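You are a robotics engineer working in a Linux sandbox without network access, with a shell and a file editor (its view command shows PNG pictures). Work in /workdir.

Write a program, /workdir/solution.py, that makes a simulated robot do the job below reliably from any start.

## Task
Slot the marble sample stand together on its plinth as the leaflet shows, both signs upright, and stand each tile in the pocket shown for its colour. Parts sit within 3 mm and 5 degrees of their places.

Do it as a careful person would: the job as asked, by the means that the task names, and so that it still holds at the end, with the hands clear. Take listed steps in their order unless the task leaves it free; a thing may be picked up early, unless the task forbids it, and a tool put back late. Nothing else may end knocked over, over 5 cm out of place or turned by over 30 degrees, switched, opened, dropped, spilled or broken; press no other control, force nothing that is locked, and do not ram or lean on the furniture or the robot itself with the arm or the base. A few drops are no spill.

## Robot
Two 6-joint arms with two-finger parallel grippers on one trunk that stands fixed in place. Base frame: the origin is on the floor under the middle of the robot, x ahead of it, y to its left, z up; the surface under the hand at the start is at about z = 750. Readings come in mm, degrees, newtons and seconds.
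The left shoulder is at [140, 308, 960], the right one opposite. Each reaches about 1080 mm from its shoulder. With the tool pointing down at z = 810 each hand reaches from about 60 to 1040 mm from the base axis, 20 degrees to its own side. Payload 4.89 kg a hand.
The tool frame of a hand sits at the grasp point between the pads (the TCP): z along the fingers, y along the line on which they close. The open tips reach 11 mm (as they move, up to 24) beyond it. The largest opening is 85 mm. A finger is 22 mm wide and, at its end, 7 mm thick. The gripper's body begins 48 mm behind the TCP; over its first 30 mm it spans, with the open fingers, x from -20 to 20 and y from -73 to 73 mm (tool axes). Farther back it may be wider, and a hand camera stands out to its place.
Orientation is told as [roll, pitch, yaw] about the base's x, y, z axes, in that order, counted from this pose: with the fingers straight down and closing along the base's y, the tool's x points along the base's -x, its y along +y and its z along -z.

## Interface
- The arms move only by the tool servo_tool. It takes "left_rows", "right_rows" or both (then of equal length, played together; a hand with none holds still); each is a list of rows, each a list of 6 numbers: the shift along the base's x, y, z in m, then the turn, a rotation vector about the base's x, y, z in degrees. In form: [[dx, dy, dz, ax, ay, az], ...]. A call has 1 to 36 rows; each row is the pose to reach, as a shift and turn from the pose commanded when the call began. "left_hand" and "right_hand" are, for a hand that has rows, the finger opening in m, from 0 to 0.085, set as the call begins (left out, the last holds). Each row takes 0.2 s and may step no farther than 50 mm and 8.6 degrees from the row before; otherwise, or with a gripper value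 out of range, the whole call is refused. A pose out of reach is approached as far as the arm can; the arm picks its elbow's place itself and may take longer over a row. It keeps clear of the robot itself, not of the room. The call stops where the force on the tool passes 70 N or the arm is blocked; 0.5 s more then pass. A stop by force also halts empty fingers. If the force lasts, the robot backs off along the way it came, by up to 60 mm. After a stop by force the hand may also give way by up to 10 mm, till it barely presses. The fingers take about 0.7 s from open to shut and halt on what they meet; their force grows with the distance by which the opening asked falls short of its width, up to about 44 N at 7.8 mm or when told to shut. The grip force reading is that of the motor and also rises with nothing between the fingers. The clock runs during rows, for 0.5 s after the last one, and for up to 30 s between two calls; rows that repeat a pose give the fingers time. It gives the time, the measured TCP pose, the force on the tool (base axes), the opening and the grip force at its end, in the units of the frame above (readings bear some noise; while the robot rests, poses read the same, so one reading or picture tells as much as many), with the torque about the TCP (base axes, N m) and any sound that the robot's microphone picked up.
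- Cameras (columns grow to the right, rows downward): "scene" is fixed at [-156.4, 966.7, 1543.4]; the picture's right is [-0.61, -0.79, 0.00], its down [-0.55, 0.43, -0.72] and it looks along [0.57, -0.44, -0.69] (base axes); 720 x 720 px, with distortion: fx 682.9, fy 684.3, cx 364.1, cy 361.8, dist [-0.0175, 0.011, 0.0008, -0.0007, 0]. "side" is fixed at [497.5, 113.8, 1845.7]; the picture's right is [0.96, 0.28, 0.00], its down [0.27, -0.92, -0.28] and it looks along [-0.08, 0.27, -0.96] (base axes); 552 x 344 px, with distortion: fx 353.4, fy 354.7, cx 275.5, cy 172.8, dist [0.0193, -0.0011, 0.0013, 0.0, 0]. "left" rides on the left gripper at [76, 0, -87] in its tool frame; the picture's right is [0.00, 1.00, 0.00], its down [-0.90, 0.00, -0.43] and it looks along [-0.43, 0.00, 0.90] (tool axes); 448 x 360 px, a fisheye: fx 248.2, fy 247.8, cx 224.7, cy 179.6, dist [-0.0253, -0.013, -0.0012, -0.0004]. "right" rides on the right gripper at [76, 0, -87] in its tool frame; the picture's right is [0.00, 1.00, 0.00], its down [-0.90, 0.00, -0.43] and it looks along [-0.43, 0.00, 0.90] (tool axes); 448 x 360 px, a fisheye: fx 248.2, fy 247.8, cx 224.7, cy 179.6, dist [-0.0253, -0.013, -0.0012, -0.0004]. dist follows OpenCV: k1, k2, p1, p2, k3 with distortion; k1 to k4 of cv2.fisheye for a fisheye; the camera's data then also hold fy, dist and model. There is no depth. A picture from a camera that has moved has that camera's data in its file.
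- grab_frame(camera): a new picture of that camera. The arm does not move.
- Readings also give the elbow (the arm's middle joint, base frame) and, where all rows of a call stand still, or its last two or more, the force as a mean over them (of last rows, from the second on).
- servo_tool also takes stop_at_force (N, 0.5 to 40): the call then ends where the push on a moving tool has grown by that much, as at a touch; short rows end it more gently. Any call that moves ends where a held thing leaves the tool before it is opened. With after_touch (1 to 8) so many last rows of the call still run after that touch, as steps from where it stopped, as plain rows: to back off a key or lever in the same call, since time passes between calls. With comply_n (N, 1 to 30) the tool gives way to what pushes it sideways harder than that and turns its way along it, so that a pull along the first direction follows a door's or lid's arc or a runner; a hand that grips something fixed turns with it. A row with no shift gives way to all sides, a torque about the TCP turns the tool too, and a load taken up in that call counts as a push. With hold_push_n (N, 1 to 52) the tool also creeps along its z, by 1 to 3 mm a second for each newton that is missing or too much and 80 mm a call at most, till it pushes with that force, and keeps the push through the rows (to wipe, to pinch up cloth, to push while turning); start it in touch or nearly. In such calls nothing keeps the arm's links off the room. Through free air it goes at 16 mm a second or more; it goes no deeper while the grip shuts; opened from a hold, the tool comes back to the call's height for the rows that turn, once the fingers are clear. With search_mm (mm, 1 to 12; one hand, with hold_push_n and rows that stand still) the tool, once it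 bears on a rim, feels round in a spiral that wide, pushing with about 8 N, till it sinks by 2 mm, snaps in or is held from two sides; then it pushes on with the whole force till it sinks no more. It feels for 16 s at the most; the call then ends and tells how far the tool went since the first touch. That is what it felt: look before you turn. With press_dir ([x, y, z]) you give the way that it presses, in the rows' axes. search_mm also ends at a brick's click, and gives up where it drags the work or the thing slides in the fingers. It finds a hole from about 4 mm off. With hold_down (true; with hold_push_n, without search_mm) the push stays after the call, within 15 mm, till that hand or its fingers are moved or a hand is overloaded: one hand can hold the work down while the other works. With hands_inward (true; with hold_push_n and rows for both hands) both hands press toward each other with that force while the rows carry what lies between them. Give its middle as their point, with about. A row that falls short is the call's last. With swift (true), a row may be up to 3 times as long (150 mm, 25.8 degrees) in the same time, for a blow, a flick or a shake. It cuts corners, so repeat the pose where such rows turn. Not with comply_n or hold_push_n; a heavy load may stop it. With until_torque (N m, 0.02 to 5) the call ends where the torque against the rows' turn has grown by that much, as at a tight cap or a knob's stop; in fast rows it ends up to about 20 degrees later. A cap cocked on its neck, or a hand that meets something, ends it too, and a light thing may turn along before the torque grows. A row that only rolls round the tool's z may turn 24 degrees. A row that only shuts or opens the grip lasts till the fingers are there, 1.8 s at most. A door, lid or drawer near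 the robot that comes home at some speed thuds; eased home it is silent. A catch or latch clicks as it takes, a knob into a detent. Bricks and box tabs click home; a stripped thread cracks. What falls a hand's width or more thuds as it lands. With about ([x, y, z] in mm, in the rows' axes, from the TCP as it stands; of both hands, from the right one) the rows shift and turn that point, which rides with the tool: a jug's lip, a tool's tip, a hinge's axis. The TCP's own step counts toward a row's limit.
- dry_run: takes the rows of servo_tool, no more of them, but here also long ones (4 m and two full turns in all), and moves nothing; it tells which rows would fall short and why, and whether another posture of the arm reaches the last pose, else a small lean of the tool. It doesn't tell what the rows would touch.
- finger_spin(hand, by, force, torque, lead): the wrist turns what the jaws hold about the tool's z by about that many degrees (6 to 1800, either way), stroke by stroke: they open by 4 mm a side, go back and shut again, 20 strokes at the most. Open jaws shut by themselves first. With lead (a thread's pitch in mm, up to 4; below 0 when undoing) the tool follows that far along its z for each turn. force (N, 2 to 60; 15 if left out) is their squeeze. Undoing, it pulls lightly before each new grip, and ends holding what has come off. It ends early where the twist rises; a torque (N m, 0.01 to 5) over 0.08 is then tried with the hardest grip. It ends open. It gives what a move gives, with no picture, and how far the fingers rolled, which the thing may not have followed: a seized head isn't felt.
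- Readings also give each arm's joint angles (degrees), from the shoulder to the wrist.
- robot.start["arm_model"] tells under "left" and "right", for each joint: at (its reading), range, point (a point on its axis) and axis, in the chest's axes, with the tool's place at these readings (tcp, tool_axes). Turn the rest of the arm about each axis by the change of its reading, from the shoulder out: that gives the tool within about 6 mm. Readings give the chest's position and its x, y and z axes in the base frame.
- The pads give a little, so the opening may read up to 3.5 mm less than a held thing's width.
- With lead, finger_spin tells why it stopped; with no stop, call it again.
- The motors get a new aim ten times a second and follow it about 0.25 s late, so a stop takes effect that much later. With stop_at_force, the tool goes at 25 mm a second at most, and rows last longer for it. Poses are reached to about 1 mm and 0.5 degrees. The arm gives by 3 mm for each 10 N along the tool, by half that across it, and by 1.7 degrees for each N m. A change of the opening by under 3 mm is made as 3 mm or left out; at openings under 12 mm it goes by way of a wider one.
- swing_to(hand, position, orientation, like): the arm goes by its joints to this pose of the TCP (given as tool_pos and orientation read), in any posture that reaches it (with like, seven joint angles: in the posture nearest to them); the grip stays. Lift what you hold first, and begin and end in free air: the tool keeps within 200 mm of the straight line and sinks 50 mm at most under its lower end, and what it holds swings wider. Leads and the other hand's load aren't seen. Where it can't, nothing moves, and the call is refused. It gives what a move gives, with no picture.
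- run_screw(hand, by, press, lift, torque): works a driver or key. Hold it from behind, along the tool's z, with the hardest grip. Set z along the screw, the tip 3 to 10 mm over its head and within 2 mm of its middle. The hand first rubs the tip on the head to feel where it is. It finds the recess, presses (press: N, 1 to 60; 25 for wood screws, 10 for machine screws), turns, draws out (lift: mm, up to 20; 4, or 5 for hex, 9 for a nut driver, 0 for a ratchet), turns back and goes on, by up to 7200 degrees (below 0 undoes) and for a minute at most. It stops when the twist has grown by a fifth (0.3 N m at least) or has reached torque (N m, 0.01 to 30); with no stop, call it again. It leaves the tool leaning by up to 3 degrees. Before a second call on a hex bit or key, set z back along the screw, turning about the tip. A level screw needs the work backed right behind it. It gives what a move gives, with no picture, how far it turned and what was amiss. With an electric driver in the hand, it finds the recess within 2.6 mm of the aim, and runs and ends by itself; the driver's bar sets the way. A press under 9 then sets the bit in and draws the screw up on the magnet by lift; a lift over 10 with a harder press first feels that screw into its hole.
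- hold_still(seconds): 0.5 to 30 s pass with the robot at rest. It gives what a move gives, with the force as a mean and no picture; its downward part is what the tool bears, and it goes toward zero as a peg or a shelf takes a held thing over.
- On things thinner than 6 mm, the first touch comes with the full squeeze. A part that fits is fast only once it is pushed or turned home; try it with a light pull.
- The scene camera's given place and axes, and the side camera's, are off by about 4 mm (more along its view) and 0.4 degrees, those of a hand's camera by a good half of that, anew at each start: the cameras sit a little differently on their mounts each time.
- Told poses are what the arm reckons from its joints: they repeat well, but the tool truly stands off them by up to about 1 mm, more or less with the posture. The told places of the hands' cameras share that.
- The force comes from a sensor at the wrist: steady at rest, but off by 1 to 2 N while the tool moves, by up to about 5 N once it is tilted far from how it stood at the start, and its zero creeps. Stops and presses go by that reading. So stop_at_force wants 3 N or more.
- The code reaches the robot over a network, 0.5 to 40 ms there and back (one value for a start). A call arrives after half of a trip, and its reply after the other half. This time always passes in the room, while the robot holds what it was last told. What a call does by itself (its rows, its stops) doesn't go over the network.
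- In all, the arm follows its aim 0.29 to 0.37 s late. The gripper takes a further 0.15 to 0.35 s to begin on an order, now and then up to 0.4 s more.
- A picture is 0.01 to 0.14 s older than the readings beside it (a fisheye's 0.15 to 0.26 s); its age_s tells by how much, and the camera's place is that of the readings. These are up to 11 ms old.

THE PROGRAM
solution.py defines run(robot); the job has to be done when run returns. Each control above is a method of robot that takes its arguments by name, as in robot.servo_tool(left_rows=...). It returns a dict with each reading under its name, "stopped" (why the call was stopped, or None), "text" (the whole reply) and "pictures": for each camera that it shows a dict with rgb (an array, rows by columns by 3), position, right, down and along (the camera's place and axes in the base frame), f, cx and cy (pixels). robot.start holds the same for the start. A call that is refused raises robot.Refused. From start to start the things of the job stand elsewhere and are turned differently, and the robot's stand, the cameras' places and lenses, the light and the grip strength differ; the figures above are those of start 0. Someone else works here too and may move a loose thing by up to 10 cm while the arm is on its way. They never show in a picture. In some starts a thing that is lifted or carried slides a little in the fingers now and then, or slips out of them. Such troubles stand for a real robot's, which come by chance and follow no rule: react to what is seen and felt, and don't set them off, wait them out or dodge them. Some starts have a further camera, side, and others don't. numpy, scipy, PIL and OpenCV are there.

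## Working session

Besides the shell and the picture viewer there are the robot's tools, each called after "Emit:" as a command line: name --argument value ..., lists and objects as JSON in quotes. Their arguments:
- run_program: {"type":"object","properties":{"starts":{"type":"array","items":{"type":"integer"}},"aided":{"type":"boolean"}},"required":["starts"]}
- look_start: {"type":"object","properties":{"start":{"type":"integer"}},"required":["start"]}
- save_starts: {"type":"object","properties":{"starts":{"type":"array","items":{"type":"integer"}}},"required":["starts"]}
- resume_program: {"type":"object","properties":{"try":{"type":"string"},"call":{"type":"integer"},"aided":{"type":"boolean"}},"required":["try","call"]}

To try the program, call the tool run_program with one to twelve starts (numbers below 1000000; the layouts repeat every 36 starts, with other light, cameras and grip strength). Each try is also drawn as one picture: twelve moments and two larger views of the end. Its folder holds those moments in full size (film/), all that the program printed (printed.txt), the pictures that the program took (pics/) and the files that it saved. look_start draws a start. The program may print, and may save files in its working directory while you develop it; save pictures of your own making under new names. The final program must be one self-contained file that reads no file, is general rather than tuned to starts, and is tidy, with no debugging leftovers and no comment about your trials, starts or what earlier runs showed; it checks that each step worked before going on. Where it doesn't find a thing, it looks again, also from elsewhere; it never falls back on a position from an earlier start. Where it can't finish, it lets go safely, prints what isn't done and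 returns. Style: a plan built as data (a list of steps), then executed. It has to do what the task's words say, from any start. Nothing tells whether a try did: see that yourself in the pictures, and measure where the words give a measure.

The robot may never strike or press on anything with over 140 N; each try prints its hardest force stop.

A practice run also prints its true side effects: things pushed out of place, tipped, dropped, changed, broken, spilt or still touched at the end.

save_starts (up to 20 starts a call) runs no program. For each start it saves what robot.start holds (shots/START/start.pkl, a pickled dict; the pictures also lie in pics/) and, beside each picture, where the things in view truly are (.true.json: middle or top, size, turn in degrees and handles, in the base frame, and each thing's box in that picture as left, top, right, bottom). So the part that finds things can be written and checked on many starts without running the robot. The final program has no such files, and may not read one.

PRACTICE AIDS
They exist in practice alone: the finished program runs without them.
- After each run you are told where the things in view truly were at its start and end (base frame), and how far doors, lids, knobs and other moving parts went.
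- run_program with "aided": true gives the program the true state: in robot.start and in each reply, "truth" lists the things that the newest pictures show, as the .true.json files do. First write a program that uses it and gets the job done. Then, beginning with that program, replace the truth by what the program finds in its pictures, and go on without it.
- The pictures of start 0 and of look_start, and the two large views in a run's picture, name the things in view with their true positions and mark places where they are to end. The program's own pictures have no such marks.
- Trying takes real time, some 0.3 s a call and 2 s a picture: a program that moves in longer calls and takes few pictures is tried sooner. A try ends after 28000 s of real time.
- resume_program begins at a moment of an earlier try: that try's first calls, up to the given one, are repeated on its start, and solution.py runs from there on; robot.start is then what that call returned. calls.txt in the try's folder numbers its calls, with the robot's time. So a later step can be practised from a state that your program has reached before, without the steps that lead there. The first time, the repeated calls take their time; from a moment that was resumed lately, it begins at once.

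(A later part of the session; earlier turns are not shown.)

```bash
cd /workdir && cat src/a_*.py src/b_*.py src/c_*.py
```

```text
import copy
import itertools
from dataclasses import dataclass, field, replace
from functools import cache, cached_property

import cv2
import numpy as np
from scipy.linalg import block_diag
from scipy.optimize import least_squares, linear_sum_assignment
from scipy.spatial import cKDTree
from scipy.spatial.transform import Rotation

# ---------------------------------------------------------------- geometry (mm, degrees)

X, Y, Z = np.eye(3)


def unit(v):
    return v / (np.linalg.norm(v, axis=-1, keepdims=True) + 1e-12)


def dot(a, b):
    return np.einsum('...i,...i->...', a, b)


def angle_between(a, b):
    return np.degrees(np.arccos(np.clip(dot(a, b), -1, 1)))


def turn(vector):
    """Rotation matrix of a rotation vector, or of many."""
    return Rotation.from_rotvec(np.array(vector, float), degrees=True).as_matrix()


def turn_of(matrix):
    """Rotation vector of a rotation matrix."""
    return Rotation.from_matrix(matrix[:3, :3]).as_rotvec(degrees=True)


def frame(position=(0, 0, 0), rotation=np.eye(3)):
    pose = np.zeros(np.broadcast_shapes(np.shape(position)[:-1], rotation.shape[:-2]) + (4, 4))
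    pose[..., :3, :3], pose[..., :3, 3], pose[..., 3, 3] = rotation, position, 1
    return pose


def inverse(pose):
    return frame(-pose[:3, :3].T @ pose[:3, 3], pose[:3, :3].T)


def apply(pose, points):
    return np.asarray(points, float) @ pose[:3, :3].T + pose[:3, 3]


def shifted(pose, shift):
    return frame(pose[..., :3, 3] + shift, pose[..., :3, :3])


def gap(a, b):
    """Distance and angle between two poses."""
    cosine = (np.trace(a[:3, :3].T @ b[:3, :3]) - 1) / 2
    return np.linalg.norm(a[:3, 3] - b[:3, 3]), np.degrees(np.arccos(np.clip(cosine, -1, 1)))


def blend(a, b, share):
    return frame(a[:3, 3] + share * (b[:3, 3] - a[:3, 3]),
                 turn(share * turn_of(b[:3, :3] @ a[:3, :3].T)) @ a[:3, :3])


def nudged(pose, points, shifts):
    """The pose after two points on either side of its origin are shifted a little, all in its own axes."""
    axis = points[1] - points[0]
    return pose @ frame(shifts.mean(axis=0), turn(np.degrees(np.cross(axis, shifts[1] - shifts[0])) / dot(axis, axis)))


def box(size, centre=(0, 0, 0)):
    return np.array([np.subtract(centre, np.divide(size, 2)), np.add(centre, np.divide(size, 2))])


def span(x, y, z):
    return np.array([x, y, z], float).T


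class Shape:
    """A solid made of boxes with box-shaped cuts, sampled along its edges and faces.

    Rounded edges draw its outline in by about rounding.
    """

    def __init__(self, solids, cuts=(), step=3.0, rounding=0.05):
        every, self.step, self.rounding = np.array([*solids, *cuts]), step, rounding
        self.bounds = np.array([np.min(solids, axis=(0, 1)), np.max(solids, axis=(0, 1))])
        self.centre = self.bounds.mean(axis=0)
        self.size = self.bounds[1] - self.bounds[0]
        self.corners = np.array(list(itertools.product(*self.bounds.T)))
        self.grid = [np.unique(np.clip(every[:, :, k], *self.bounds[:, k]).round(4)) for k in range(3)]
        middles = np.stack(np.meshgrid(*[(g[1:] + g[:-1]) / 2 for g in self.grid], indexing='ij'), axis=-1)
        inside = ((middles[..., None, :] > every[:, 0]) & (middles[..., None, :] < every[:, 1])).all(axis=-1)
        self.cells = inside[..., :len(solids)].any(axis=-1) & ~inside[..., len(solids):].any(axis=-1)
        self.boxes = self._merge_cells()
        self.points, self.tangents, self.normals, self.lines = self._sample_edges(step)
        self.skin, self.skin_normals = self._sample_faces(2 * step)

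    def _merge_cells(self):
        left, boxes = self.cells.copy(), []
        while left.any():
            low = np.argwhere(left)[0]
            high = low + 1
            for k in np.argsort(self.size):
                while high[k] < left.shape[k] and self.cells[tuple(map(slice, low, high + np.eye(3, dtype=int)[k]))].all():
                    high[k] += 1
            left[tuple(map(slice, low, high))] = False
            boxes.append([[g[i] for g, i in zip(self.grid, end)] for end in (low, high)])
        return np.array(boxes)

    def _sample_edges(self, step):
        points, tangents, normals, lines, axes = [], [], [], [], np.eye(3)
        for k in range(3):
            i, j = (k + 1) % 3, (k + 2) % 3
            cells = np.pad(self.cells.transpose(i, j, k), ((1, 1), (1, 1), (0, 0)))
            for a, b in np.ndindex(len(self.grid[i]), len(self.grid[j])):
                around = cells[a:a + 2, b:b + 2].reshape(4, -1)
                start = 0
                for filled, run in itertools.groupby(map(tuple, around.T)):
                    end = start + len(list(run))
                    if sum(filled) == 1:
                        low, high = self.grid[k][start], self.grid[k][end]
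                        count = max(1, round((high - low) / step))
                        corner = filled.index(True)
                        lines += [len(lines)] * count
                        for along in low + (np.arange(count) + 0.5) * (high - low) / count:
                            points.append(self.grid[i][a] * axes[i] + self.grid[j][b] * axes[j] + along * axes[k])
                            tangents.append(axes[k])
                            normals.append([axes[i] * (1 - 2 * (corner // 2)), axes[j] * (1 - 2 * (corner % 2))])
                    start = end
        return np.array(points), np.array(tangents), np.array(normals), np.array(lines)

    def _sample_faces(self, step):
        points, normals = [], []
        counts = np.maximum(1, np.round(self.size / step)).astype(int)
        lines = [low + (np.arange(n) + 0.5) * size / n for low, size, n in zip(self.bounds[0], self.size, counts)]
        for k, sign in itertools.product(range(3), (-1, 1)):
            sheet = np.stack(np.meshgrid(*lines[:k], self.grid[k], *lines[k + 1:]), axis=-1).reshape(-1, 3)
            normal = sign * np.eye(3)[k]
            sheet = sheet[self.contains(sheet - 0.01 * normal) & ~self.contains(sheet + 0.01 * normal)]
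            points.append(sheet)
            normals.append(np.tile(normal, (len(sheet), 1)))
        return np.vstack(points), np.vstack(normals)

    def contains(self, points):
        return ((points[:, None] >= self.boxes[:, 0]) & (points[:, None] <= self.boxes[:, 1])).all(axis=2).any(axis=1)


def blocks(boxes, pose=np.eye(4), margin=0.0):
    """Oriented boxes, each as its middle, its three axes and its half sizes."""
    boxes = np.asarray(boxes, float)
    axes = np.broadcast_to(pose[:3, :3].T, (len(boxes), 3, 3))
    return np.concatenate([apply(pose, boxes.mean(axis=1))[:, None], axes,
                           (boxes[:, 1:] - boxes[:, :1]) / 2 + margin], axis=1)


def beam(start, end, width, height, across):
    """An oriented box along a line, or many."""
    start, end, across = np.broadcast_arrays(start, end, across)
    along, length = unit(end - start), np.linalg.norm(end - start, axis=-1)
    half = np.stack(np.broadcast_arrays(length, width, height), axis=-1) / 2
    return np.stack([(start + end) / 2, along, across, np.cross(along, across), half], axis=-2)


def moved(solids, poses):
    """The oriented boxes taken to a pose, or to each of many."""
    turned = solids[..., :4, :] @ np.swapaxes(poses[..., None, :3, :3], -1, -2)
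    turned[..., 0, :] += poses[..., None, :3, 3]
    return np.concatenate([turned, np.broadcast_to(solids[..., 4:, :], turned[..., :1, :].shape)], axis=-2)


def extents(solids):
    return (np.abs(solids[..., 1:4, :]) * solids[..., 4, :, None]).sum(axis=-2)


def clearance(moving, fixed, sweep=(0, 0, 0), limit=10.0):
    """For each set of moving boxes, the least room (up to limit) from the fixed ones while it shifts by sweep."""
    shape, count = moving.shape[:-3], moving.shape[-3]
    sweep = np.repeat(np.broadcast_to(sweep, shape + (3,)).reshape(-1, 3), count, axis=0)
    moving = moving.reshape(-1, 5, 3)
    middles, reach, sizes = moving[:, 0] + sweep / 2, extents(moving) + np.abs(sweep) / 2 + limit, extents(fixed)
    near = np.ones((len(moving), len(fixed)), bool)
    for k in range(3):
        near &= np.abs(fixed[:, 0, k] - middles[:, k, None]) < reach[:, k, None] + sizes[:, k]
    i, j = np.nonzero(near)

    def room(axes):
        spare = np.abs(axes @ (fixed[j, 0] - middles[i])[..., None]) - np.abs(axes @ sweep[i, :, None]) / 2
        for solids in (moving[i], fixed[j]):
            spare -= np.abs(axes @ solids[:, 1:4].transpose(0, 2, 1)) @ solids[:, 4, :, None]
        lengths = np.sqrt(dot(axes, axes))
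        return np.where(lengths > 1e-3, spare[..., 0] / (lengths + 1e-9), -np.inf).max(axis=1)

    rooms = room(np.hstack([moving[i, 1:4], fixed[j, 1:4]]))
    i, j, rooms = i[rooms < limit], j[rooms < limit], rooms[rooms < limit]
    way = unit(sweep[i, None])
    crossed = np.cross(np.hstack([moving[i, 1:4], way])[:, :, None], np.hstack([fixed[j, 1:4], way])[:, None])
    least = np.full(len(moving) // count, float(limit))
    np.minimum.at(least, i // count, np.maximum(rooms, room(crossed.reshape(-1, 16, 3))))
    return least.reshape(shape)


def hidden(solids, eye, points):
    """Which of the points the oriented boxes hide from the eye."""
    axes, sizes = solids[:, 1:4].transpose(1, 0, 2), solids[:, 4].T[..., None] - 0.02
    scale = 1 / (np.float32(axes) @ np.float32(points - eye).T + 1e-9)
    middle, half = np.float32(dot(axes, solids[:, 0] - eye))[..., None] * scale, np.float32(sizes) * np.abs(scale)
    enter, leave = (middle - half).max(axis=0), (middle + half).min(axis=0)
    return ((enter < leave) & (leave > 0) & (enter < 0.998)).any(axis=0)
# ---------------------------------------------------------------- the kit
# Every part has its origin in the middle of its foot: x to the right, y to the back, z up.

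TABLE_Z = 750.0
PLAY = 1.2
PLINTH_TOP, SIDE_SLOT, PLATE_SLOT, POCKET, NOTCH = 20.0, 12.0, 10.0, 13.0, 8.0
TRAY_TOP, TRAY_SLOT = 12.0, 8.0
IN_SLOT = (TRAY_TOP - TRAY_SLOT,)
SIDE_X, SIDE_Y, PLATE_Y = 108.0, 5.75, -64.75
SEATS = [(-44.0, 24.0), (-8.0, 48.0), (28.0, 72.0)]
FORK = (53.5, 136.0)
POCKETS_X = (-66.0, 0.0, 66.0)
CHART_SCALE, LEAFLET_LEAN, LEAFLET_FOOT = 0.465, 60.0, 8.0


def standing(size, x=0.0, y=0.0, z=0.0):
    return box(size, (x, y, z + size[2] / 2))


def notches():
    return [standing((10 + PLAY, 30, NOTCH), x) for x in (-SIDE_X, SIDE_X)]


def leaflet_shape():
    """The sheet, with its view from above as a flat relief whose middle is the origin."""
    rows = [y + SIDE_Y for y, _ in SEATS]
    chart = [standing((260, 146.5, 0.4))] + [standing((244, 22, 0.8), 0, y) for y in rows]
    tiles = [standing((55, 13, 1), x, y, 0.4) for y in rows for x in POCKETS_X]
    return Shape([span((-314, 106), (-45, 252), (-0.5, 0)), *CHART_SCALE * np.array(chart)], CHART_SCALE * np.array(tiles))


@dataclass(eq=False)
class Kind:
    """A part's shape and colour, half turns that leave it the same, where to hold it, and how high it comes in the kit."""
    shape: Shape
    colour: tuple
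    flips: tuple = ()
    holds: tuple = ()
    levels: tuple = (0,)
    stance: tuple = (0, 0, 0)

    @cached_property
    def symmetries(self):
        middle = frame(self.shape.centre)
        return [np.eye(4)] + [middle @ frame(rotation=turn(180 * axis)) @ inverse(middle) for axis in self.flips]

    @cached_property
    def attitudes(self):
        """The part's poses on a level surface at the origin, the upright one first."""
        rotations = turn([self.stance, 90 * X, -90 * X, 180 * X, 90 * Y, -90 * Y])
        return [frame((*-(r @ self.shape.centre)[:2], -(self.shape.corners @ r[2]).min()), r) for r in rotations]

    @cached_property
    def rests(self):
        """The attitudes that look different from each other."""
        poses = []
        for pose in self.attitudes:
            if not any(np.allclose((pose @ symmetry)[2, :3], p[2, :3]) for symmetry in self.symmetries for p in poses):
                poses.append(pose)
        return poses

    @cached_property
    def pivot(self):
        """The centre of mass."""
        boxes = self.shape.boxes
        return np.average(boxes.mean(axis=1), axis=0, weights=np.prod(boxes[:, 1] - boxes[:, 0], axis=1))

    @cached_property
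    def stands(self):
        """The attitudes in which the part stands by itself, each with the lean that would tip it."""
        found = []
        for pose in self.attitudes:
            points, middle = apply(pose, self.shape.points), apply(pose, self.pivot)
            foot = points[points[:, 2] < 0.01, :2] - middle[:2]
            found.append((pose, np.degrees(np.arctan2(min(*foot.max(axis=0), *-foot.min(axis=0)), middle[2]))))
        return [(pose, tipping) for pose, tipping in found if tipping > 4]


PLINTH = Kind(
    Shape([standing((260, 146.5, PLINTH_TOP))],
          [standing((10 + PLAY, 125 + PLAY, SIDE_SLOT), x, SIDE_Y, PLINTH_TOP - SIDE_SLOT) for x in (-SIDE_X, SIDE_X)]
          + [standing((90 + PLAY, 5 + PLAY, PLATE_SLOT), 0, PLATE_Y, PLINTH_TOP - PLATE_SLOT)], rounding=0.12),
    colour=(86, 92, 87))
PLATE = Kind(
    Shape([standing((90, 5, 26))], step=2), colour=(100, 74, 22), flips=(Z,), levels=IN_SLOT,
    holds=[(Y, [(x, 0, z) for x in (-30, -15, 0, 15, 30) for z in (9, 13, 17)]),
           (Z, [(x, y, 13) for x in (-25, 0, 25) for y in (-8, -2, 2, 8)])])
SIDE = Kind(
    Shape([span((-5, 5), (front, 62.5), (0, top)) for front, top in ((-62.5, 32), (-26, 56), (10, 80), (44.5, 150))],
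          [standing((12, 22 + PLAY, 150), 0, y, z) for y, z in SEATS] + [standing((12, 6 + PLAY, 50), 0, *FORK)],
          rounding=0.22),
    colour=(60, 39, 22), levels=IN_SLOT,
    holds=[(X, [(0, 26, 50), (0, 14, 52), (0, 0, 30), (0, -10, 28), (0, 45, 55), (0, 45, 35),
                (0, 53.5, 120), (0, 53.5, 100), (0, 57, 120), (0, 50, 120), (0, 57, 90), (0, 50, 90)]),
           (Y, [(x, 53.5, z) for x in (-3, 3, -8, 8) for z in (95, 120)])])
RAIL = Kind(
    Shape([standing((244, 22, 25))],
          [standing((54 + PLAY, 12 + PLAY, POCKET), x, 0, 25 - POCKET) for x in POCKETS_X] + notches()),
    colour=(140, 118, 74), flips=(Z,), levels=(0, TRAY_TOP),
    holds=[(Y, [(x, 0, z) for x in (-85, -60, -30, 0, 30, 60, 85) for z in (8, 12.5, 17)]),
           (Z, [(x, y, 12.5) for x in (-60, -33, 33, 60) for y in (-3, 0, 3)])])
HEADER = Kind(
    Shape([standing((244, 6, 50))], notches()), colour=(36, 46, 30), flips=(Z,), levels=IN_SLOT,
    holds=[(Y, [(x, 0, z) for x in (-85, -60, -35, 0, 35, 60, 85) for z in (18, 25, 32)]),
           (Z, [(x, y, 25) for x in (-60, -30, 30, 60) for y in (-8, -2, 2, 8)])])
TILE_SHAPE = Shape([standing((54, 12, 60))], step=2, rounding=0.38)
TILE_HOLDS = [(X, [(0, y, z) for y in (-3, 0, 3) for z in (12, 15, 24, 30, 36, 45, 48)]),
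              (Y, [(0, 0, z) for z in (15, 30, 45)] + [(x, 0, 30) for x in (-12, 12)]),
              (Z, [(x, y, 30) for x in (-12, 0, 12) for y in (-3, 3)])]
TILES = {name: Kind(TILE_SHAPE, colour, (X, Y, Z), TILE_HOLDS, IN_SLOT) for name, colour in {
    'white': (160, 145, 122), 'pink': (175, 125, 110), 'yellow': (165, 132, 36),
    'red': (112, 40, 26), 'green': (46, 90, 56), 'blue': (54, 74, 105),
    'orange': (150, 80, 25), 'purple': (82, 56, 86), 'black': (42, 41, 33)}.items()}
TRAYS = [Kind(Shape([standing((260, depth, TRAY_TOP))], step=6), colour=(125, 97, 55), flips=(Z,)) for depth in (298, 282)]
LEAFLET = Kind(leaflet_shape(), colour=(150, 132, 108), levels=(LEAFLET_FOOT,), stance=LEAFLET_LEAN * X)


@dataclass(eq=False)
class Thing:
    """A body with its pose, told from its parent: the plinth, a hand, or nothing for the base frame.

    shown is the colour in which it was last seen; pictures show it where it lies now; doubt counts against its grip.
    """
    name: str
    kind: Kind = None
    local: np.ndarray = None
    parent: object = None
    shown: np.ndarray = None
    last_seen: np.ndarray = None
    pictures: list = field(default_factory=list)
    doubt: float = 0.0

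    @property
    def known(self):
        return self.local is not None and getattr(self.parent, 'known', True)

    @property
    def pose(self):
        return self.local if self.parent is None else self.parent.pose @ self.local

    @property
    def centre(self):
        return apply(self.pose, self.kind.shape.centre)

    @property
    def heights(self):
        return apply(self.pose, self.kind.shape.corners)[:, 2]

    @property
    def solids(self):
        return blocks(self.kind.shape.boxes, self.pose)

    @property
    def floor(self):
        """The height below which a loose part may be hidden in a slot of its tray."""
        sunk = self.kind.holds and self.parent is None and np.ptp(self.heights) > 2 * TRAY_SLOT
        return self.heights.min() + TRAY_SLOT + 1 if sunk else 0.0

    def near(self, other, distance):
        sizes = sum(np.linalg.norm(thing.kind.shape.size) for thing in (self, other))
        return np.linalg.norm(self.centre - other.centre) < distance + sizes / 2

    def put(self, pose, parent=None):
        self.parent, self.local = parent, pose if parent is None else inverse(parent.pose) @ pose
        self.pictures, self.doubt = [], 0.0

    def forget(self):
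        self.last_seen = self.centre
        self.put(None)
# ---------------------------------------------------------------- the arms

UPPER_ARM, FOREARM, WRIST_OFFSET, WRIST_LINK, HAND_LENGTH = 425.0, 392.0, 134.0, 100.0, 242.0
LONGEST_SPAN, WIDEST_ROLL, FULL_OPENING = 804.0, 171.0, 85.0
TOOL_DOWN = np.diag([-1.0, 1.0, -1.0])
CAMERA_MOUNT = frame((76, 0, -87), turn(-25.5 * Y) @ turn(90 * Z))


class Trouble(Exception):
    """A move that cannot be made or did not go as planned."""


class NoWay(Trouble):
    """No safe path was found; nothing has been touched."""


class Changed(Trouble):
    """Things are no longer as they were when the move was planned."""


def tip_reach(opening):
    """How far the finger tips stand beyond the TCP."""
    return np.sqrt(57.5 ** 2 - (opening / 2 - 5.7) ** 2) - 33


@cache
def gripper(opening, caution=1.0):
    """The hand as oriented boxes in the tool frame, its camera last; caution scales the room kept round them."""
    inner, tip = opening / 2, tip_reach(opening)
    solids = []
    for sign in (-1, 1):
        def finger(x, near, far, back, front, margin):
            return blocks([span((-x, x), sorted((sign * (inner + near), sign * (inner + far))),
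                                (tip - back, tip - front))], margin=margin * caution)[0]

        def link(start, end, width, thickness, margin):
            return beam((0, sign * start[0], start[1]), (0, sign * end[0], end[1]),
                        width + 2 * margin * caution, thickness + 2 * margin * caution, X)

        solids += [finger(11, 0, 7.5, 37.5, 0, 0.9), finger(7.5, 7.5, 13.5, 42, 5, 0.9),
                   link((inner + 9, tip - 7.5), (inner + 27.5, tip - 49.5), 15, 10, 0.9),
                   link((inner + 8, tip - 40), (14, -60), 39, 14, 1.5),
                   link((inner + 24, tip - 44), (60 + inner / 8, -76), 28, 16, 2)]
    body = [span((-20, 20), (-35, 35), (-78, -48)), span((-20, 20), (-73, 73), (-90, -64)),
            span((-32, 32), (-55, 55), (-105, -78)), span((-57, -32), (-20, 20), (-122, -82)),
            span((-42, 42), (-42, 42), (-300, -100)), span((38, 100), (-18, 18), (-135, -100)),
            span((70, 100), (-18, 18), (-120, -80))]
    return np.vstack([solids, blocks(body, margin=4 * caution)])


def line(start, end, step=45.0, angle=8.0):
    """Rows along the straight way between two poses, without the first."""
    distance, rotation = gap(start, end)
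    count = int(max(1, np.ceil(distance / step), np.ceil(rotation / angle)))
    return [blend(start, end, k / count) for k in range(1, count + 1)]


def swing(start, end, long_way):
    """Rows between two poses that tilt the tool directly and roll it one way round or the other."""
    axis = np.cross(start[:3, 2], end[:3, 2])
    tilt = unit(axis) * np.degrees(np.arctan2(np.linalg.norm(axis), start[:3, 2] @ end[:3, 2]))
    roll = turn_of((turn(tilt) @ start[:3, :3]).T @ end[:3, :3])[2]
    roll -= np.copysign(360, roll) * long_way
    shift = end[:3, 3] - start[:3, 3]
    count = int(max(1, np.ceil(np.linalg.norm(shift) / 42), np.ceil(np.hypot(np.linalg.norm(tilt), roll) / 7.2)))
    shares = np.arange(1, count + 1)[:, None] / count
    return list(frame(start[:3, 3] + shares * shift, turn(shares * tilt) @ start[:3, :3] @ turn(shares * roll * Z)))


class Arm:
    """One arm: its kinematics, its latest readings and the pose last commanded (aim)."""

    def __init__(self, robot, name):
        self.robot, self.name = robot, name
        self.base = np.add(robot.start['arm_model'][name]['point'][0], robot.start['chest position'])
        self.outward = 1 if name == 'left' else -1
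        self.home = frame(self.base + (400, -self.outward * WRIST_OFFSET, 140), TOOL_DOWN)
        self.camera = Thing('camera', local=CAMERA_MOUNT, parent=self)
        self.balance, self.calibrated, self.holding = np.ones(3), False, 0.0
        self.read(robot.start)
        self.aim = self.pose

    def read(self, reply):
        def reading(key):
            return np.array(reply[f'{self.name}_{key}'], float)

        rotation = Rotation.from_euler('xyz', reading('orientation'), degrees=True).as_matrix() @ TOOL_DOWN
        self.pose = frame(reading('tool_pos'), rotation)
        self.force, self.moment = reading('contact_force'), reading('moment')
        self.opening = float(np.clip(reading('grip_width'), 0, FULL_OPENING))

    def posture(self, poses):
        """Inverse kinematics with the elbow up, for one tool pose or many."""
        way = poses[..., :3, 2]
        wrist = poses[..., :3, 3] - HAND_LENGTH * way - self.base
        radius = np.maximum(np.hypot(wrist[..., 0], wrist[..., 1]), WRIST_OFFSET)
        azimuth = np.arctan2(wrist[..., 1], wrist[..., 0]) + self.outward * np.arcsin(WRIST_OFFSET / radius)
        out = np.stack([np.cos(azimuth), np.sin(azimuth), 0 * azimuth], axis=-1)
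        across = np.cross(Z, out)
        link = unit(np.cross(way, across))
        knuckle = wrist - WRIST_LINK * link
        ahead, up = dot(knuckle, out), knuckle[..., 2]
        stretch = np.hypot(ahead, up)
        opened = np.arccos(np.clip((UPPER_ARM ** 2 + stretch ** 2 - FOREARM ** 2) / (2 * UPPER_ARM * stretch), -1, 1))
        shoulder = np.arctan2(ahead, up) - opened
        elbow = UPPER_ARM * (np.sin(shoulder)[..., None] * out + np.cos(shoulder)[..., None] * Z)
        forearm = np.arctan2(ahead - dot(elbow, out), up - elbow[..., 2])
        return dict(out=out, across=across, link=link, knuckle=knuckle, elbow=elbow, stretch=stretch, ahead=ahead,
                    bend=np.degrees(forearm - np.arctan2(-link[..., 2], dot(link, out))),
                    lean=np.degrees(np.arcsin(np.clip(dot(way, across), -1, 1))),
                    roll=np.degrees(np.arctan2(dot(np.cross(link, poses[..., :3, 0]), way),
                                               -dot(link, poses[..., :3, 0]))))

    def slack(self, poses):
        """How far the poses are from the arm's limits, roughly in degrees; below zero they are out of reach."""
        p = self.posture(poses)
        return np.min([(LONGEST_SPAN - p['stretch']) / 3, (p['stretch'] - 170) / 3, (p['ahead'] - 90) / 3,
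                       WIDEST_ROLL - np.abs(p['roll']), 62 - np.abs(p['lean']), p['bend'] + 10, 215 - p['bend']], axis=0)

    def within_reach(self, poses):
        """The poses, drawn in toward the shoulder where the arm is too short for them."""
        for _ in range(3):
            p = self.posture(poses)
            farthest = np.sqrt(np.maximum((LONGEST_SPAN - 1) ** 2 - p['knuckle'][..., 2] ** 2, 0))
            poses = shifted(poses, -np.maximum(p['ahead'] - farthest, 0)[..., None] * p['out'])
        return poses

    def links(self, poses, margin=8.0):
        """The elbow's half of the upper arm, the forearm and the two wrist housings as oriented boxes."""
        p = self.posture(poses)
        across, link, elbow, knuckle = p['across'], p['link'], self.base + p['elbow'], self.base + p['knuckle']
        aside, past = -self.outward * WRIST_OFFSET * across, 55 * unit(p['elbow'])
        parts = [((self.base + elbow) / 2 + aside, elbow + aside + past, 120, across), (elbow, knuckle - aside, 86, across),
                 (knuckle - 1.4 * aside, knuckle, 80, link), (knuckle - 55 * link, knuckle + WRIST_LINK * link, 80, across)]
        return np.stack([beam(a, b, size + 2 * margin, size + 2 * margin, side) for a, b, size, side in parts], axis=-3)

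    def solids(self, poses, hand):
        return np.concatenate([moved(hand, poses), self.links(poses)], axis=-3)

    def play(self, poses, opening=None, rest=0, **options):
        """Goes through the poses, one a row, and rests for so many rows; tells why it was stopped, if it was."""
        poses = list(poses) or [self.aim]
        poses += [poses[-1]] * rest
        if opening is not None:
            options[f'{self.name}_hand'] = float(np.clip(opening, 0, FULL_OPENING)) / 1000
        while poses:
            count = next((k for k, pose in enumerate(poses[:36]) if gap(self.aim, pose)[1] > 100), 36)
            rows = np.array([[*(pose[:3, 3] - self.aim[:3, 3]).round(1) / 1000,
                              *turn_of(pose[:3, :3] @ self.aim[:3, :3].T).round(2)] for pose in poses[:count]])
            poses = poses[count:]
            reply = self.robot.servo_tool(**{f'{self.name}_rows': rows.tolist()}, **options)
            options.pop(f'{self.name}_hand', None)
            self.read(reply)
            self.aim = frame(self.aim[:3, 3] + 1000 * rows[-1, :3], turn(rows[-1, 3:]) @ self.aim[:3, :3])
            if reply['stopped']:
                self.aim = self.pose
                return reply['stopped']
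        return None

    def go(self, poses, opening=None, rest=0, **options):
        """Like play, where any stop is trouble."""
        stopped = self.play(poses, opening, rest, **options)
        if stopped:
            raise Trouble(f'the {self.name} arm was stopped: {stopped}')

    def settle(self):
        """In free air, draws the tracked aim toward what is measured, so that errors don't pile up."""
        distance, angle = gap(self.aim, self.pose)
        self.aim = blend(self.aim, self.pose, 0.2 if distance < 1.5 and angle < 0.8 else 1.0)
```

```bash
cd /workdir && cat src/d_*.py
```

```text
# ---------------------------------------------------------------- vision

BINS, GAMMA = 8, 1.8
PIXEL_BIAS, SHAPE_BIAS, LONG_EDGE = 0.2, 0.12, 60.0


class View:
    """A picture with its lens and, for a hand's camera, the pose and shape of the hand."""

    def __init__(self, picture, arm=None):
        self.rgb = picture['rgb'] * np.float32(arm.balance if arm else 1)
        self.focal = np.array([picture['f'], picture.get('fy', picture['f'])], np.float32)
        self.middle = np.array([picture['cx'], picture['cy']], np.float32)
        self.distortion = [float(k) for k in picture.get('dist', [0] * 5)]
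        self.fisheye = picture.get('model') == 'fisheye'
        if arm:
            self.tool, self.camera = arm.pose, arm.camera
            self.fingers = moved(gripper(round(arm.opening + 1.5), 0)[:-2], arm.pose)
        else:
            axes = Rotation.from_matrix(np.transpose([picture[k] for k in ('right', 'down', 'along')])).as_matrix()
            self.tool, self.camera = frame(picture['position'], axes), Thing('camera', local=np.eye(4))
            self.fingers = np.zeros((0, 5, 3))

    @property
    def pose(self):
        return self.tool @ self.camera.local

    @property
    def eye(self):
        return self.pose[:3, 3]

    def bent(self, angle):
        a, k = angle * angle, self.distortion
        return angle * (1 + a * (k[0] + a * (k[1] + a * (k[2] + a * k[3]))))

    def distorted(self, x, y):
        r, k = x * x + y * y, self.distortion
        scale = 1 + r * (k[0] + r * (k[1] + r * k[4]))
        return (x * scale + 2 * k[2] * x * y + k[3] * (r + 2 * x * x),
                y * scale + 2 * k[3] * x * y + k[2] * (r + 2 * y * y))

    def project(self, points):
        pose = self.pose.astype(points.dtype)
        x, y, z = pose[:3, :3].T @ points.reshape(-1, 3).T - (pose[:3, 3] @ pose[:3, :3])[:, None]
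        if self.fisheye:
            radius = np.sqrt(x * x + y * y) + 1e-6
            scale = self.bent(np.minimum(np.arctan2(radius, z), 1.4)) / radius
            x, y = x * scale, y * scale
        else:
            z = np.maximum(z, 0.4 * np.hypot(x, y) + 1e-6)
            x, y = self.distorted(x / z, y / z)
        pixels = np.stack([x * self.focal[0] + self.middle[0], y * self.focal[1] + self.middle[1]], axis=-1)
        return pixels.reshape(points.shape[:-1] + (2,))

    def rays(self, pixels):
        seen = (pixels - self.middle) / self.focal
        if self.fisheye:
            radius = angle = np.linalg.norm(seen, axis=1) + 1e-9
            for _ in range(6):
                angle = np.minimum(angle + radius - self.bent(angle), 1.4)
            rays = np.column_stack([seen * (np.sin(angle) / radius)[:, None], np.cos(angle)])
        else:
            flat = seen
            for _ in range(6):
                flat = flat + seen - np.column_stack(self.distorted(*flat.T))
            rays = unit(np.column_stack([flat, np.ones(len(flat))]))
        return rays @ self.pose[:3, :3].T

    def framed(self, pixels, border=5):
        height, width = self.rgb.shape[:2]
        u, v = pixels[..., 0], pixels[..., 1]
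        inside = (u > border) & (u < width - 1 - border) & (v > border) & (v < height - 1 - border)
        if self.fisheye:
            inside &= np.hypot(u - self.middle[0], v - self.middle[1]) < 0.98 * self.focal[0] - border
        return inside

    def colours(self, pixels):
        spots = pixels.reshape(-1, 1 if pixels.ndim == 2 else pixels.shape[-2], 2).astype(np.float32)
        return cv2.remap(self.rgb, spots, None, cv2.INTER_CUBIC).reshape(pixels.shape[:-1] + (3,))

    @cached_property
    def usable(self):
        """The pixels that show the room and not the hand."""
        height, width = self.rgb.shape[:2]
        pixels = np.stack(np.meshgrid(np.arange(0, width, 4) + 1.5, np.arange(0, height, 4) + 1.5), axis=-1)
        free = self.framed(pixels, 1)
        if len(self.fingers):
            free &= ~hidden(self.fingers, self.eye, self.eye + 300 * self.rays(pixels.reshape(-1, 2))).reshape(free.shape)
        free = cv2.resize(free.astype(np.uint8), (width, height), interpolation=cv2.INTER_NEAREST)
        return cv2.erode(free, np.ones((5, 5), np.uint8)) > 0

    @cached_property
    def edges(self):
        """For each pixel, how much of an edge it is (0 to 1) and the angle of the edge's normal."""
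        smooth = cv2.GaussianBlur(self.rgb, (0, 0), 0.7)
        gx, gy = (cv2.Sobel(smooth, cv2.CV_32F, *order, scale=1 / 8) for order in ((1, 0), (0, 1)))
        double, mixed, power = (cv2.GaussianBlur(m, (0, 0), 0.7) for m in
                                (dot(gx, gx) - dot(gy, gy), 2 * dot(gx, gy), dot(gx, gx) + dot(gy, gy)))
        angle = np.arctan2(mixed, double) / 2
        slope = np.sqrt(dot(gx, gx) + dot(gy, gy))
        u, v = np.meshgrid(*(np.arange(n, dtype=np.float32) for n in slope.shape[::-1]))
        crest = np.all([slope >= 0.97 * cv2.remap(slope, u + k * np.cos(angle), v + k * np.sin(angle), cv2.INTER_LINEAR)
                        for k in (-1, 1)], axis=0)
        straight = np.hypot(double, mixed) / (power + 1e-3)
        strength = np.clip((slope - 2) / (3 + 0.08 * smooth.mean(axis=2)), 0, 1) * straight * crest * self.usable
        return strength.astype(np.float32), angle

    @cached_property
    def responses(self):
        """How well an edge of each direction is matched at each pixel: coarse, middling and fine."""
        strength, angle = self.edges
        layers = np.stack([strength * np.maximum(np.cos(2 * (angle - np.pi * k / BINS)), 0) ** 2
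                           for k in range(BINS)], axis=-1).astype(np.float32)
        levels = []
        for fade, steps in ((0.85, 5), (0.75, 3), (0.55, 2)):
            spread = layers
            for k in range(steps):
                kernel = cv2.getStructuringElement(cv2.MORPH_RECT if k % 2 else cv2.MORPH_CROSS, (3, 3))
                spread = np.maximum(spread, fade * cv2.dilate(spread, kernel))
            levels.append((255 * cv2.GaussianBlur(spread, (0, 0), 0.6)).astype(np.uint8))
        return levels


def likeness(pixels, colour):
    """How well the pixels match a colour, from 0 to 1, under any likely light: warm from the side or cool from above."""
    washed_out, errors = (pixels.max(axis=-1) > 235) & (max(colour) > 130), []
    for lit in np.float32([colour, np.multiply(colour, (0.9, 1, 1.1)) + 10]):
        gain = np.clip(pixels @ lit / (lit @ lit), 0.38, 2.4)
        error = pixels - gain[..., None] * lit
        errors.append(dot(error, error) / (4 + np.where(washed_out, 0.2, 0.08) * gain * np.linalg.norm(lit)) ** 2)
    return np.exp(-0.5 * np.minimum(*errors)).astype(np.float32)


class Finder:
    """Scores and improves guesses at where a part rests in one attitude or, if it may lean, near that attitude.

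    A guess holds the middle's x and y, the height of the lowest corner, the yaw, and the lean about x and y.
    """

    def __init__(self, kind, rest, views, heights, random, taken=(), lean=0.0):
        self.views, self.heights, self.random, self.lean = views, np.array(heights, float), random, lean
        shape, rotation = kind.shape, rest[:3, :3]
        self.rest = frame(-rotation @ shape.centre, rotation)
        self.period = 180 if any(abs(rotation[2] @ axis) > 0.99 for axis in kind.flips) else 360
        points, skin, self.corners = (apply(self.rest, spots) for spots in (shape.points, shape.skin, shape.corners))
        self.levers = np.abs(self.corners).max(axis=0)[[[0, 1], [1, 2], [0, 2]]].max(axis=1)
        lowest = points[:, 2].min() + min(0.3 * np.ptp(points[:, 2]), TRAY_SLOT + 1)
        solids = blocks(shape.boxes, self.rest)
        eyes = [400 * turn(a * Z) @ (0.6, 0, 0.8) for a in range(0, 360, 45)]

        def choose(spots, count):
            shown = np.mean([~hidden(solids, eye, spots) for eye in eyes], axis=0)
            good = np.flatnonzero((shown > 0.3) & (spots[:, 2] > lowest))
            return good[np.linspace(0, len(good) - 1, min(count, len(good))).astype(int)]

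        edge, face = choose(points, 64), choose(skin, 32)
        self.points, self.tangents, self.normals = points[edge], shape.tangents[edge] @ rotation.T, shape.normals[edge] @ rotation.T
        self.skin, self.skin_normals = skin[face], shape.skin_normals[face] @ rotation.T
        self.likeness = [likeness(cv2.GaussianBlur(view.rgb, (0, 0), 0.6), kind.colour) for view in views]
        for (view, match), thing in itertools.product(zip(views, self.likeness), taken):
            pixels = view.project(apply(thing.pose, thing.kind.shape.points))
            cv2.fillConvexPoly(match, cv2.convexHull(pixels.astype(np.int32)), 0.2)

    def frames(self, guesses):
        """The rotations and middles that the guesses stand for."""
        rotations = turn(guesses[:, 3:4] * Z) @ turn(guesses[:, 4:] @ np.array([X, Y]))
        return rotations, guesses[:, :3] - (rotations[:, 2] @ self.corners.T).min(axis=1, keepdims=True) * Z

    def seeds(self, count, around, radius):
        """Guesses that lay a level edge of the part on an edge of its colour in a picture."""
        seeds = [np.zeros((0, 6))]
        for view, match in zip(self.views, self.likeness):
            strength, angle = view.edges
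            weight = strength * cv2.dilate(match, np.ones((5, 5), np.uint8)) ** 2
            v, u = np.nonzero(weight > 0.1)
            pixels = np.column_stack([u, v]).astype(float)
            along = np.column_stack([-np.sin(angle[v, u]), np.cos(angle[v, u])])
            rays, beside = view.rays(pixels), view.rays(pixels + along)
            rays, beside = (r / np.maximum(-r[:, 2:], 1e-3) for r in (rays, beside))
            ground = view.eye + rays * (view.eye[2] - self.heights[0] - self.corners[:, 2].max())
            weight = weight[v, u] * (np.linalg.norm(ground[:, :2] - around[:2], axis=1) < radius + self.levers.max())
            if weight.sum() < 3:
                continue
            number = int(count * min(weight.sum() / 100, 1))
            i = self.random.choice(len(weight), number, p=weight / weight.sum())
            j = self.random.choice(np.flatnonzero(np.abs(self.tangents[:, 2]) < 0.01), number)
            way = beside[i] - rays[i]
            yaw = np.degrees(np.arctan2(way[:, 1], way[:, 0]) - np.arctan2(self.tangents[j, 1], self.tangents[j, 0]))
            guesses = np.column_stack([np.zeros((number, 2)), self.random.choice(self.heights, number),
                                       yaw + 180 * self.random.integers(2, size=number),
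                                       self.tangents[j, :2] * self.lean * self.random.uniform(-1, 1, (number, 1))])
            rotations, middles = self.frames(guesses)
            spots = middles + dot(rotations, self.points[j, None])
            guesses[:, :2] = (view.eye + rays[i] * (view.eye[2] - spots[:, 2:]) - spots)[:, :2]
            guesses = guesses[np.linalg.norm(guesses[:, :2] - around[:2], axis=1) < radius]
            seeds.append(guesses[np.argsort(-self.score(guesses, 0, [view]))[:count // 15]])
        return np.vstack(seeds)

    def score(self, guesses, level, only=None):
        """The share of the part's edges and faces that the pictures bear out."""
        rotations, middles = map(np.float32, self.frames(guesses))
        sums = np.zeros((4, len(guesses)))

        def placed(points):
            return np.tensordot(rotations, points.astype(np.float32), (2, 1)).transpose(0, 2, 1) + middles[:, None]

        points, ahead, skin = placed(self.points), placed(self.points + self.tangents), placed(self.skin)
        for view, match in zip(self.views, self.likeness):
            if only and view not in only:
                continue
            eye = np.einsum('nji,nj->ni', rotations, view.eye - middles)
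            size = np.array(match.shape[::-1]) - 1

            def look_up(pixels, facing):
                u, v = np.moveaxis(np.clip(pixels + 0.5, 0, size).astype(np.int32), -1, 0)
                return v, u, facing & view.usable[v, u] & (u > 0) & (v > 0) & (u < size[0]) & (v < size[1])

            pixels = view.project(points)
            way = view.project(ahead) - pixels
            distance = np.linalg.norm(eye, axis=1)[:, None]
            fronts = [eye @ n.T - dot(n, self.points) > 0.02 * distance for n in self.normals.transpose(1, 0, 2)]
            v, u, seen = look_up(pixels, fronts[0] | fronts[1])
            direction = np.rint(np.arctan2(way[..., 0], -way[..., 1]) * (BINS / np.pi)).astype(np.int32) % BINS
            weight = seen * np.hypot(way[..., 0], way[..., 1]) * np.where(fronts[0] & fronts[1], 0.5, 1)
            sums[:2] += dot(weight, view.responses[level][v, u, direction]) / 255, weight.sum(axis=1)
            facing = (eye @ self.skin_normals.T - dot(self.skin_normals, self.skin)) / distance
            v, u, seen = look_up(view.project(skin), facing > 0.2)
            weight = seen * facing * view.focal[0] / distance
            sums[2:] += dot(weight, match[v, u]), weight.sum(axis=1)
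        return sums[0] / (sums[1] + 0.08 * len(self.points)) * np.sqrt(sums[2] / (sums[3] + 0.02 * len(self.skin)))

    def search(self, around, radius):
        """The best few poses, each with its score, the best first."""
        guesses = self.seeds(24000 if self.lean else 6000, around, radius)
        if not len(guesses):
            return []
        scale = np.array([1, 1, 0.5, *57 / self.levers]) * (np.arange(6) < (6 if self.lean else 4))
        for level, keep, spread in ((0, 40, 6), (0, 24, 4), (1, 12, 3), (1, 8, 2), (2, 6, 1.2), (2, 6, 0.6)):
            guesses = self.distinct(guesses, self.score(guesses, level), keep)
            for _ in range(6 if self.lean else 2):
                steps = self.random.normal(size=(len(guesses), 30, 6)) * spread * scale
                steps *= self.random.random(steps.shape) < 0.55
                steps[:, 0] = 0
                tried = guesses[:, None] + steps
                resting = self.heights[np.abs(tried[..., 2:3] - self.heights).argmin(axis=-1)]
                tried[..., 2] = np.clip(tried[..., 2], resting - 1, resting + 2)
                best = self.score(tried.reshape(-1, 6), level).reshape(len(guesses), -1).argmax(axis=1)
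                guesses = tried[np.arange(len(tried)), best]
        scores, (rotations, middles) = self.score(guesses, 2), self.frames(guesses)
        return [(scores[k], frame(middles[k], rotations[k]) @ self.rest) for k in np.argsort(-scores)]

    def distinct(self, guesses, scores, keep):
        guesses, kept = guesses[np.argsort(-scores)], []
        while len(guesses) and len(kept) < keep:
            kept.append(guesses[0])
            apart = guesses - guesses[0]
            turned = np.abs(np.sin(np.radians(apart[:, 3:] * (180 / self.period, 0.5, 0.5)))) @ self.levers
            guesses = guesses[np.linalg.norm(apart[:, :3], axis=1) + turned > 6 + 0.06 * self.levers[0]]
        return np.array(kept)


def nearest_edges(view, pixels, normals, radius):
    """For each pixel, the offset along its normal to the likeliest edge, and how clear that edge is (0 to 1)."""
    steps = np.arange(-radius - 1, radius + 1.01, 0.5)
    along = normals[:, ::-1] * (-1, 1)
    spots = pixels[:, None] + steps[:, None] * normals[:, None]
    profile = np.mean([view.colours(spots + side * along[:, None]) for side in (-1.2, 0, 1.2)], axis=0).clip(0)
    level = profile.mean(axis=(1, 2), keepdims=True) + 1
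    profile = level / GAMMA * (profile / level) ** GAMMA
    slope = np.linalg.norm(profile[:, 2:] - profile[:, :-2], axis=2)
    peaks = (slope[:, 1:-1] >= slope[:, 2:]) & (slope[:, 1:-1] > slope[:, :-2])
    merit = peaks * np.sqrt(slope[:, 1:-1]) * np.exp(-(steps[2:-2] / radius) ** 2)
    rows, best = np.arange(len(pixels)), merit.argmax(axis=1) + 1
    a, b, c = (slope[rows, best + k] for k in (-1, 0, 1))
    offsets = steps[best + 1] + np.clip(0.25 * (a - c) / (a - 2 * b + c - 1e-9), -0.25, 0.25)
    return offsets, peaks.any(axis=1) * np.clip((b - 3) / (6 + 0.12 * level.ravel()), 0, 1)


def outline(view, things):
    """For each thing, its edge points that the picture shows apart from other edges."""
    solids = np.vstack([view.fingers] + [thing.solids for thing in things])
    owners = np.concatenate([np.full(len(thing.kind.shape.points), k) for k, thing in enumerate(things)])
    numbers = np.concatenate([np.arange(len(thing.kind.shape.points)) for thing in things])
    points = np.vstack([apply(thing.pose, thing.kind.shape.points) for thing in things])
    tangents = np.vstack([thing.kind.shape.tangents @ thing.pose[:3, :3].T for thing in things])
    pixels = view.project(points)
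    ways = view.project(points + tangents) - pixels
    floors = np.array([thing.floor for thing in things])[owners]
    shown = np.flatnonzero(view.framed(pixels, 7) & (np.linalg.norm(ways, axis=1) > 0.15) & (points[:, 2] > floors))
    shown = shown[~hidden(solids, view.eye, points[shown])]
    pairs = shown[cKDTree(pixels[shown]).query_pairs(4.0, output_type='ndarray')]
    i, j = np.vstack([pairs, pairs[:, ::-1]]).T
    ways, apart = unit(ways), pixels[j] - pixels[i]
    crowded = ((np.abs(apart[:, 0] * ways[i, 1] - apart[:, 1] * ways[i, 0]) < 2.0) & (np.abs(dot(ways[i], ways[j])) > 0.8)
               & (np.linalg.norm(np.cross(points[j] - points[i], tangents[i]), axis=1) > 1.0))
    shown = np.setdiff1d(shown, i[crowded])
    return {thing: numbers[shown[owners[shown] == k]] for k, thing in enumerate(things)}


def refine(views, things, freedom, radii=(4, 3, 2, 1.5, 1.5)):
    """Moves the free things and cameras till the things' edges lie on those of the pictures.

    freedom gives for each how far it may be off: shifts and turns along the axes of its parent, or their covariance.
    The points of one straight edge err together, so a long edge counts for little more than a short one.
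    Returns for each thing the share of its outline that is matched, and that outline's length in pixels.
    """
    free = list(freedom)
    stiffness = np.linalg.inv(block_diag(*(np.diag(f ** 2) if f.ndim == 1 else f for f in freedom.values())))
    total = np.zeros(6 * len(free))

    def pivot(body):
        return np.zeros(3) if body.kind and isinstance(body.parent, Arm) else body.local[:3, 3]

    def compare(view, thing, chosen, movers, radius):
        shape, pose = thing.kind.shape, thing.pose
        points = apply(pose, shape.points[chosen])
        pixels = view.project(points)
        flow = (view.project(points[:, None] + 0.1 * np.eye(3)) - pixels[:, None]) / 0.1
        ways = np.einsum('nk,nkj->nj', shape.tangents[chosen] @ pose[:3, :3].T, flow)
        normals, lengths = unit(ways[:, ::-1] * (-1, 1)), np.linalg.norm(ways, axis=1) * shape.step
        pull, slopes = dot(flow, normals[:, None]), np.zeros((len(points), len(free), 6))
        for body in movers:
            parent = view.tool if body is view.camera else body.parent.pose if body.parent else np.eye(4)
            local = (-pull if body is view.camera else pull) @ parent[:3, :3]
            lever = apply(inverse(parent), points) - pivot(body)
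            slopes[:, free.index(body)] = np.hstack([local, np.radians(np.cross(lever, local))])
        creases = (dot(shape.normals[chosen], ((view.eye - points) @ pose[:3, :3])[:, None]) > 0).all(axis=1)
        offsets, clear = nearest_edges(view, pixels, normals, radius)
        outward = ~creases * dot(pull @ pose[:3, :3], shape.normals[chosen].sum(axis=1))
        if isinstance(thing.parent, Arm):
            within = view.colours(pixels + (offsets - 3 * np.sign(outward))[:, None] * normals)
            clear *= np.minimum(0.15 + 2 * likeness(within, thing.shown), 1)
        offsets += shape.rounding * outward
        lines, trust = shape.lines[chosen], clear * np.minimum(lengths / 2, 2)
        bias = np.sqrt(PIXEL_BIAS ** 2 + SHAPE_BIAS ** 2 * dot(pull, pull))
        trust /= 1 + np.bincount(lines, trust)[lines] * bias ** 2
        return (slopes.reshape(len(points), -1), offsets, bias, clear, trust, creases, lengths,
                1 / (1 + np.bincount(lines, lengths)[lines] / LONG_EDGE), [things.index(thing)] * len(points))

    for stage, radius in enumerate(radii):
        if stage in (0, len(radii) - 2):
            outlines = [outline(view, things) for view in views]
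        rows = [compare(view, thing, chosen, movers, radius)
                for view, shown in zip(views, outlines) for thing, chosen in shown.items()
                for movers in [[body for body in (thing, thing.parent, view.camera) if body in freedom]]
                if movers and len(chosen) >= 3]
        if not rows:
            return {thing: (0.0, 0.0) for thing in things}
        slopes, offsets, bias, clear, trust, creases, lengths, shares, owners = map(np.concatenate, zip(*rows))
        step = np.zeros_like(total)
        for _ in range(6):
            weights = trust / (1 + ((offsets - slopes @ step) / (radius / 4)) ** 2) ** 1.5
            step = np.linalg.solve((slopes.T * weights) @ slopes + stiffness,
                                   (slopes.T * weights) @ offsets - stiffness @ total)
        total += step
        for body, change in zip(free, step.reshape(-1, 6)):
            body.local = frame(pivot(body) + change[:3], turn(change[3:])) @ frame(-pivot(body)) @ body.local
    matched = lengths * np.minimum(2 * clear, 1) * np.exp(-((offsets - slopes @ step) / (4 * bias)) ** 2)
    lengths = np.where(creases, matched + 0.3 * (lengths - matched), lengths)
    matched, weighed, lengths = (np.bincount(owners, w, len(things)) for w in (shares * matched, shares * lengths, lengths))
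    return dict(zip(things, zip(matched / (weighed + 1e-6), lengths)))


def surface(thing, views, things):
    """The colours that the pictures show on the thing's faces, and the area of picture that each stands for."""
    solids = np.vstack([other.solids for other in things])
    points, normals = apply(thing.pose, thing.kind.shape.skin), thing.kind.shape.skin_normals @ thing.pose[:3, :3].T
    colours, areas = [np.zeros((1, 3))], [[1e-6]]
    for view in views:
        pixels, facing = view.project(points), dot(normals, unit(view.eye - points))
        shown = np.flatnonzero(view.framed(pixels) & (facing > 0.25) & (points[:, 2] > thing.floor))
        shown = shown[~hidden(np.vstack([solids, view.fingers]), view.eye, points[shown])]
        if len(shown):
            colours.append(view.colours(pixels[shown]))
            areas.append(facing[shown] * (view.focal[0] / np.linalg.norm(view.eye - points[shown], axis=1)) ** 2)
    return np.vstack(colours), np.concatenate(areas)


def colour_gap(a, b):
    """How far two colours are apart, with little regard to how brightly they are lit."""
    ratio = np.log((np.maximum(a, 0) + 8) / np.add(b, 8))
    return np.hypot(ratio.mean() / 0.6, np.linalg.norm(ratio - ratio.mean()) / 0.1)
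```

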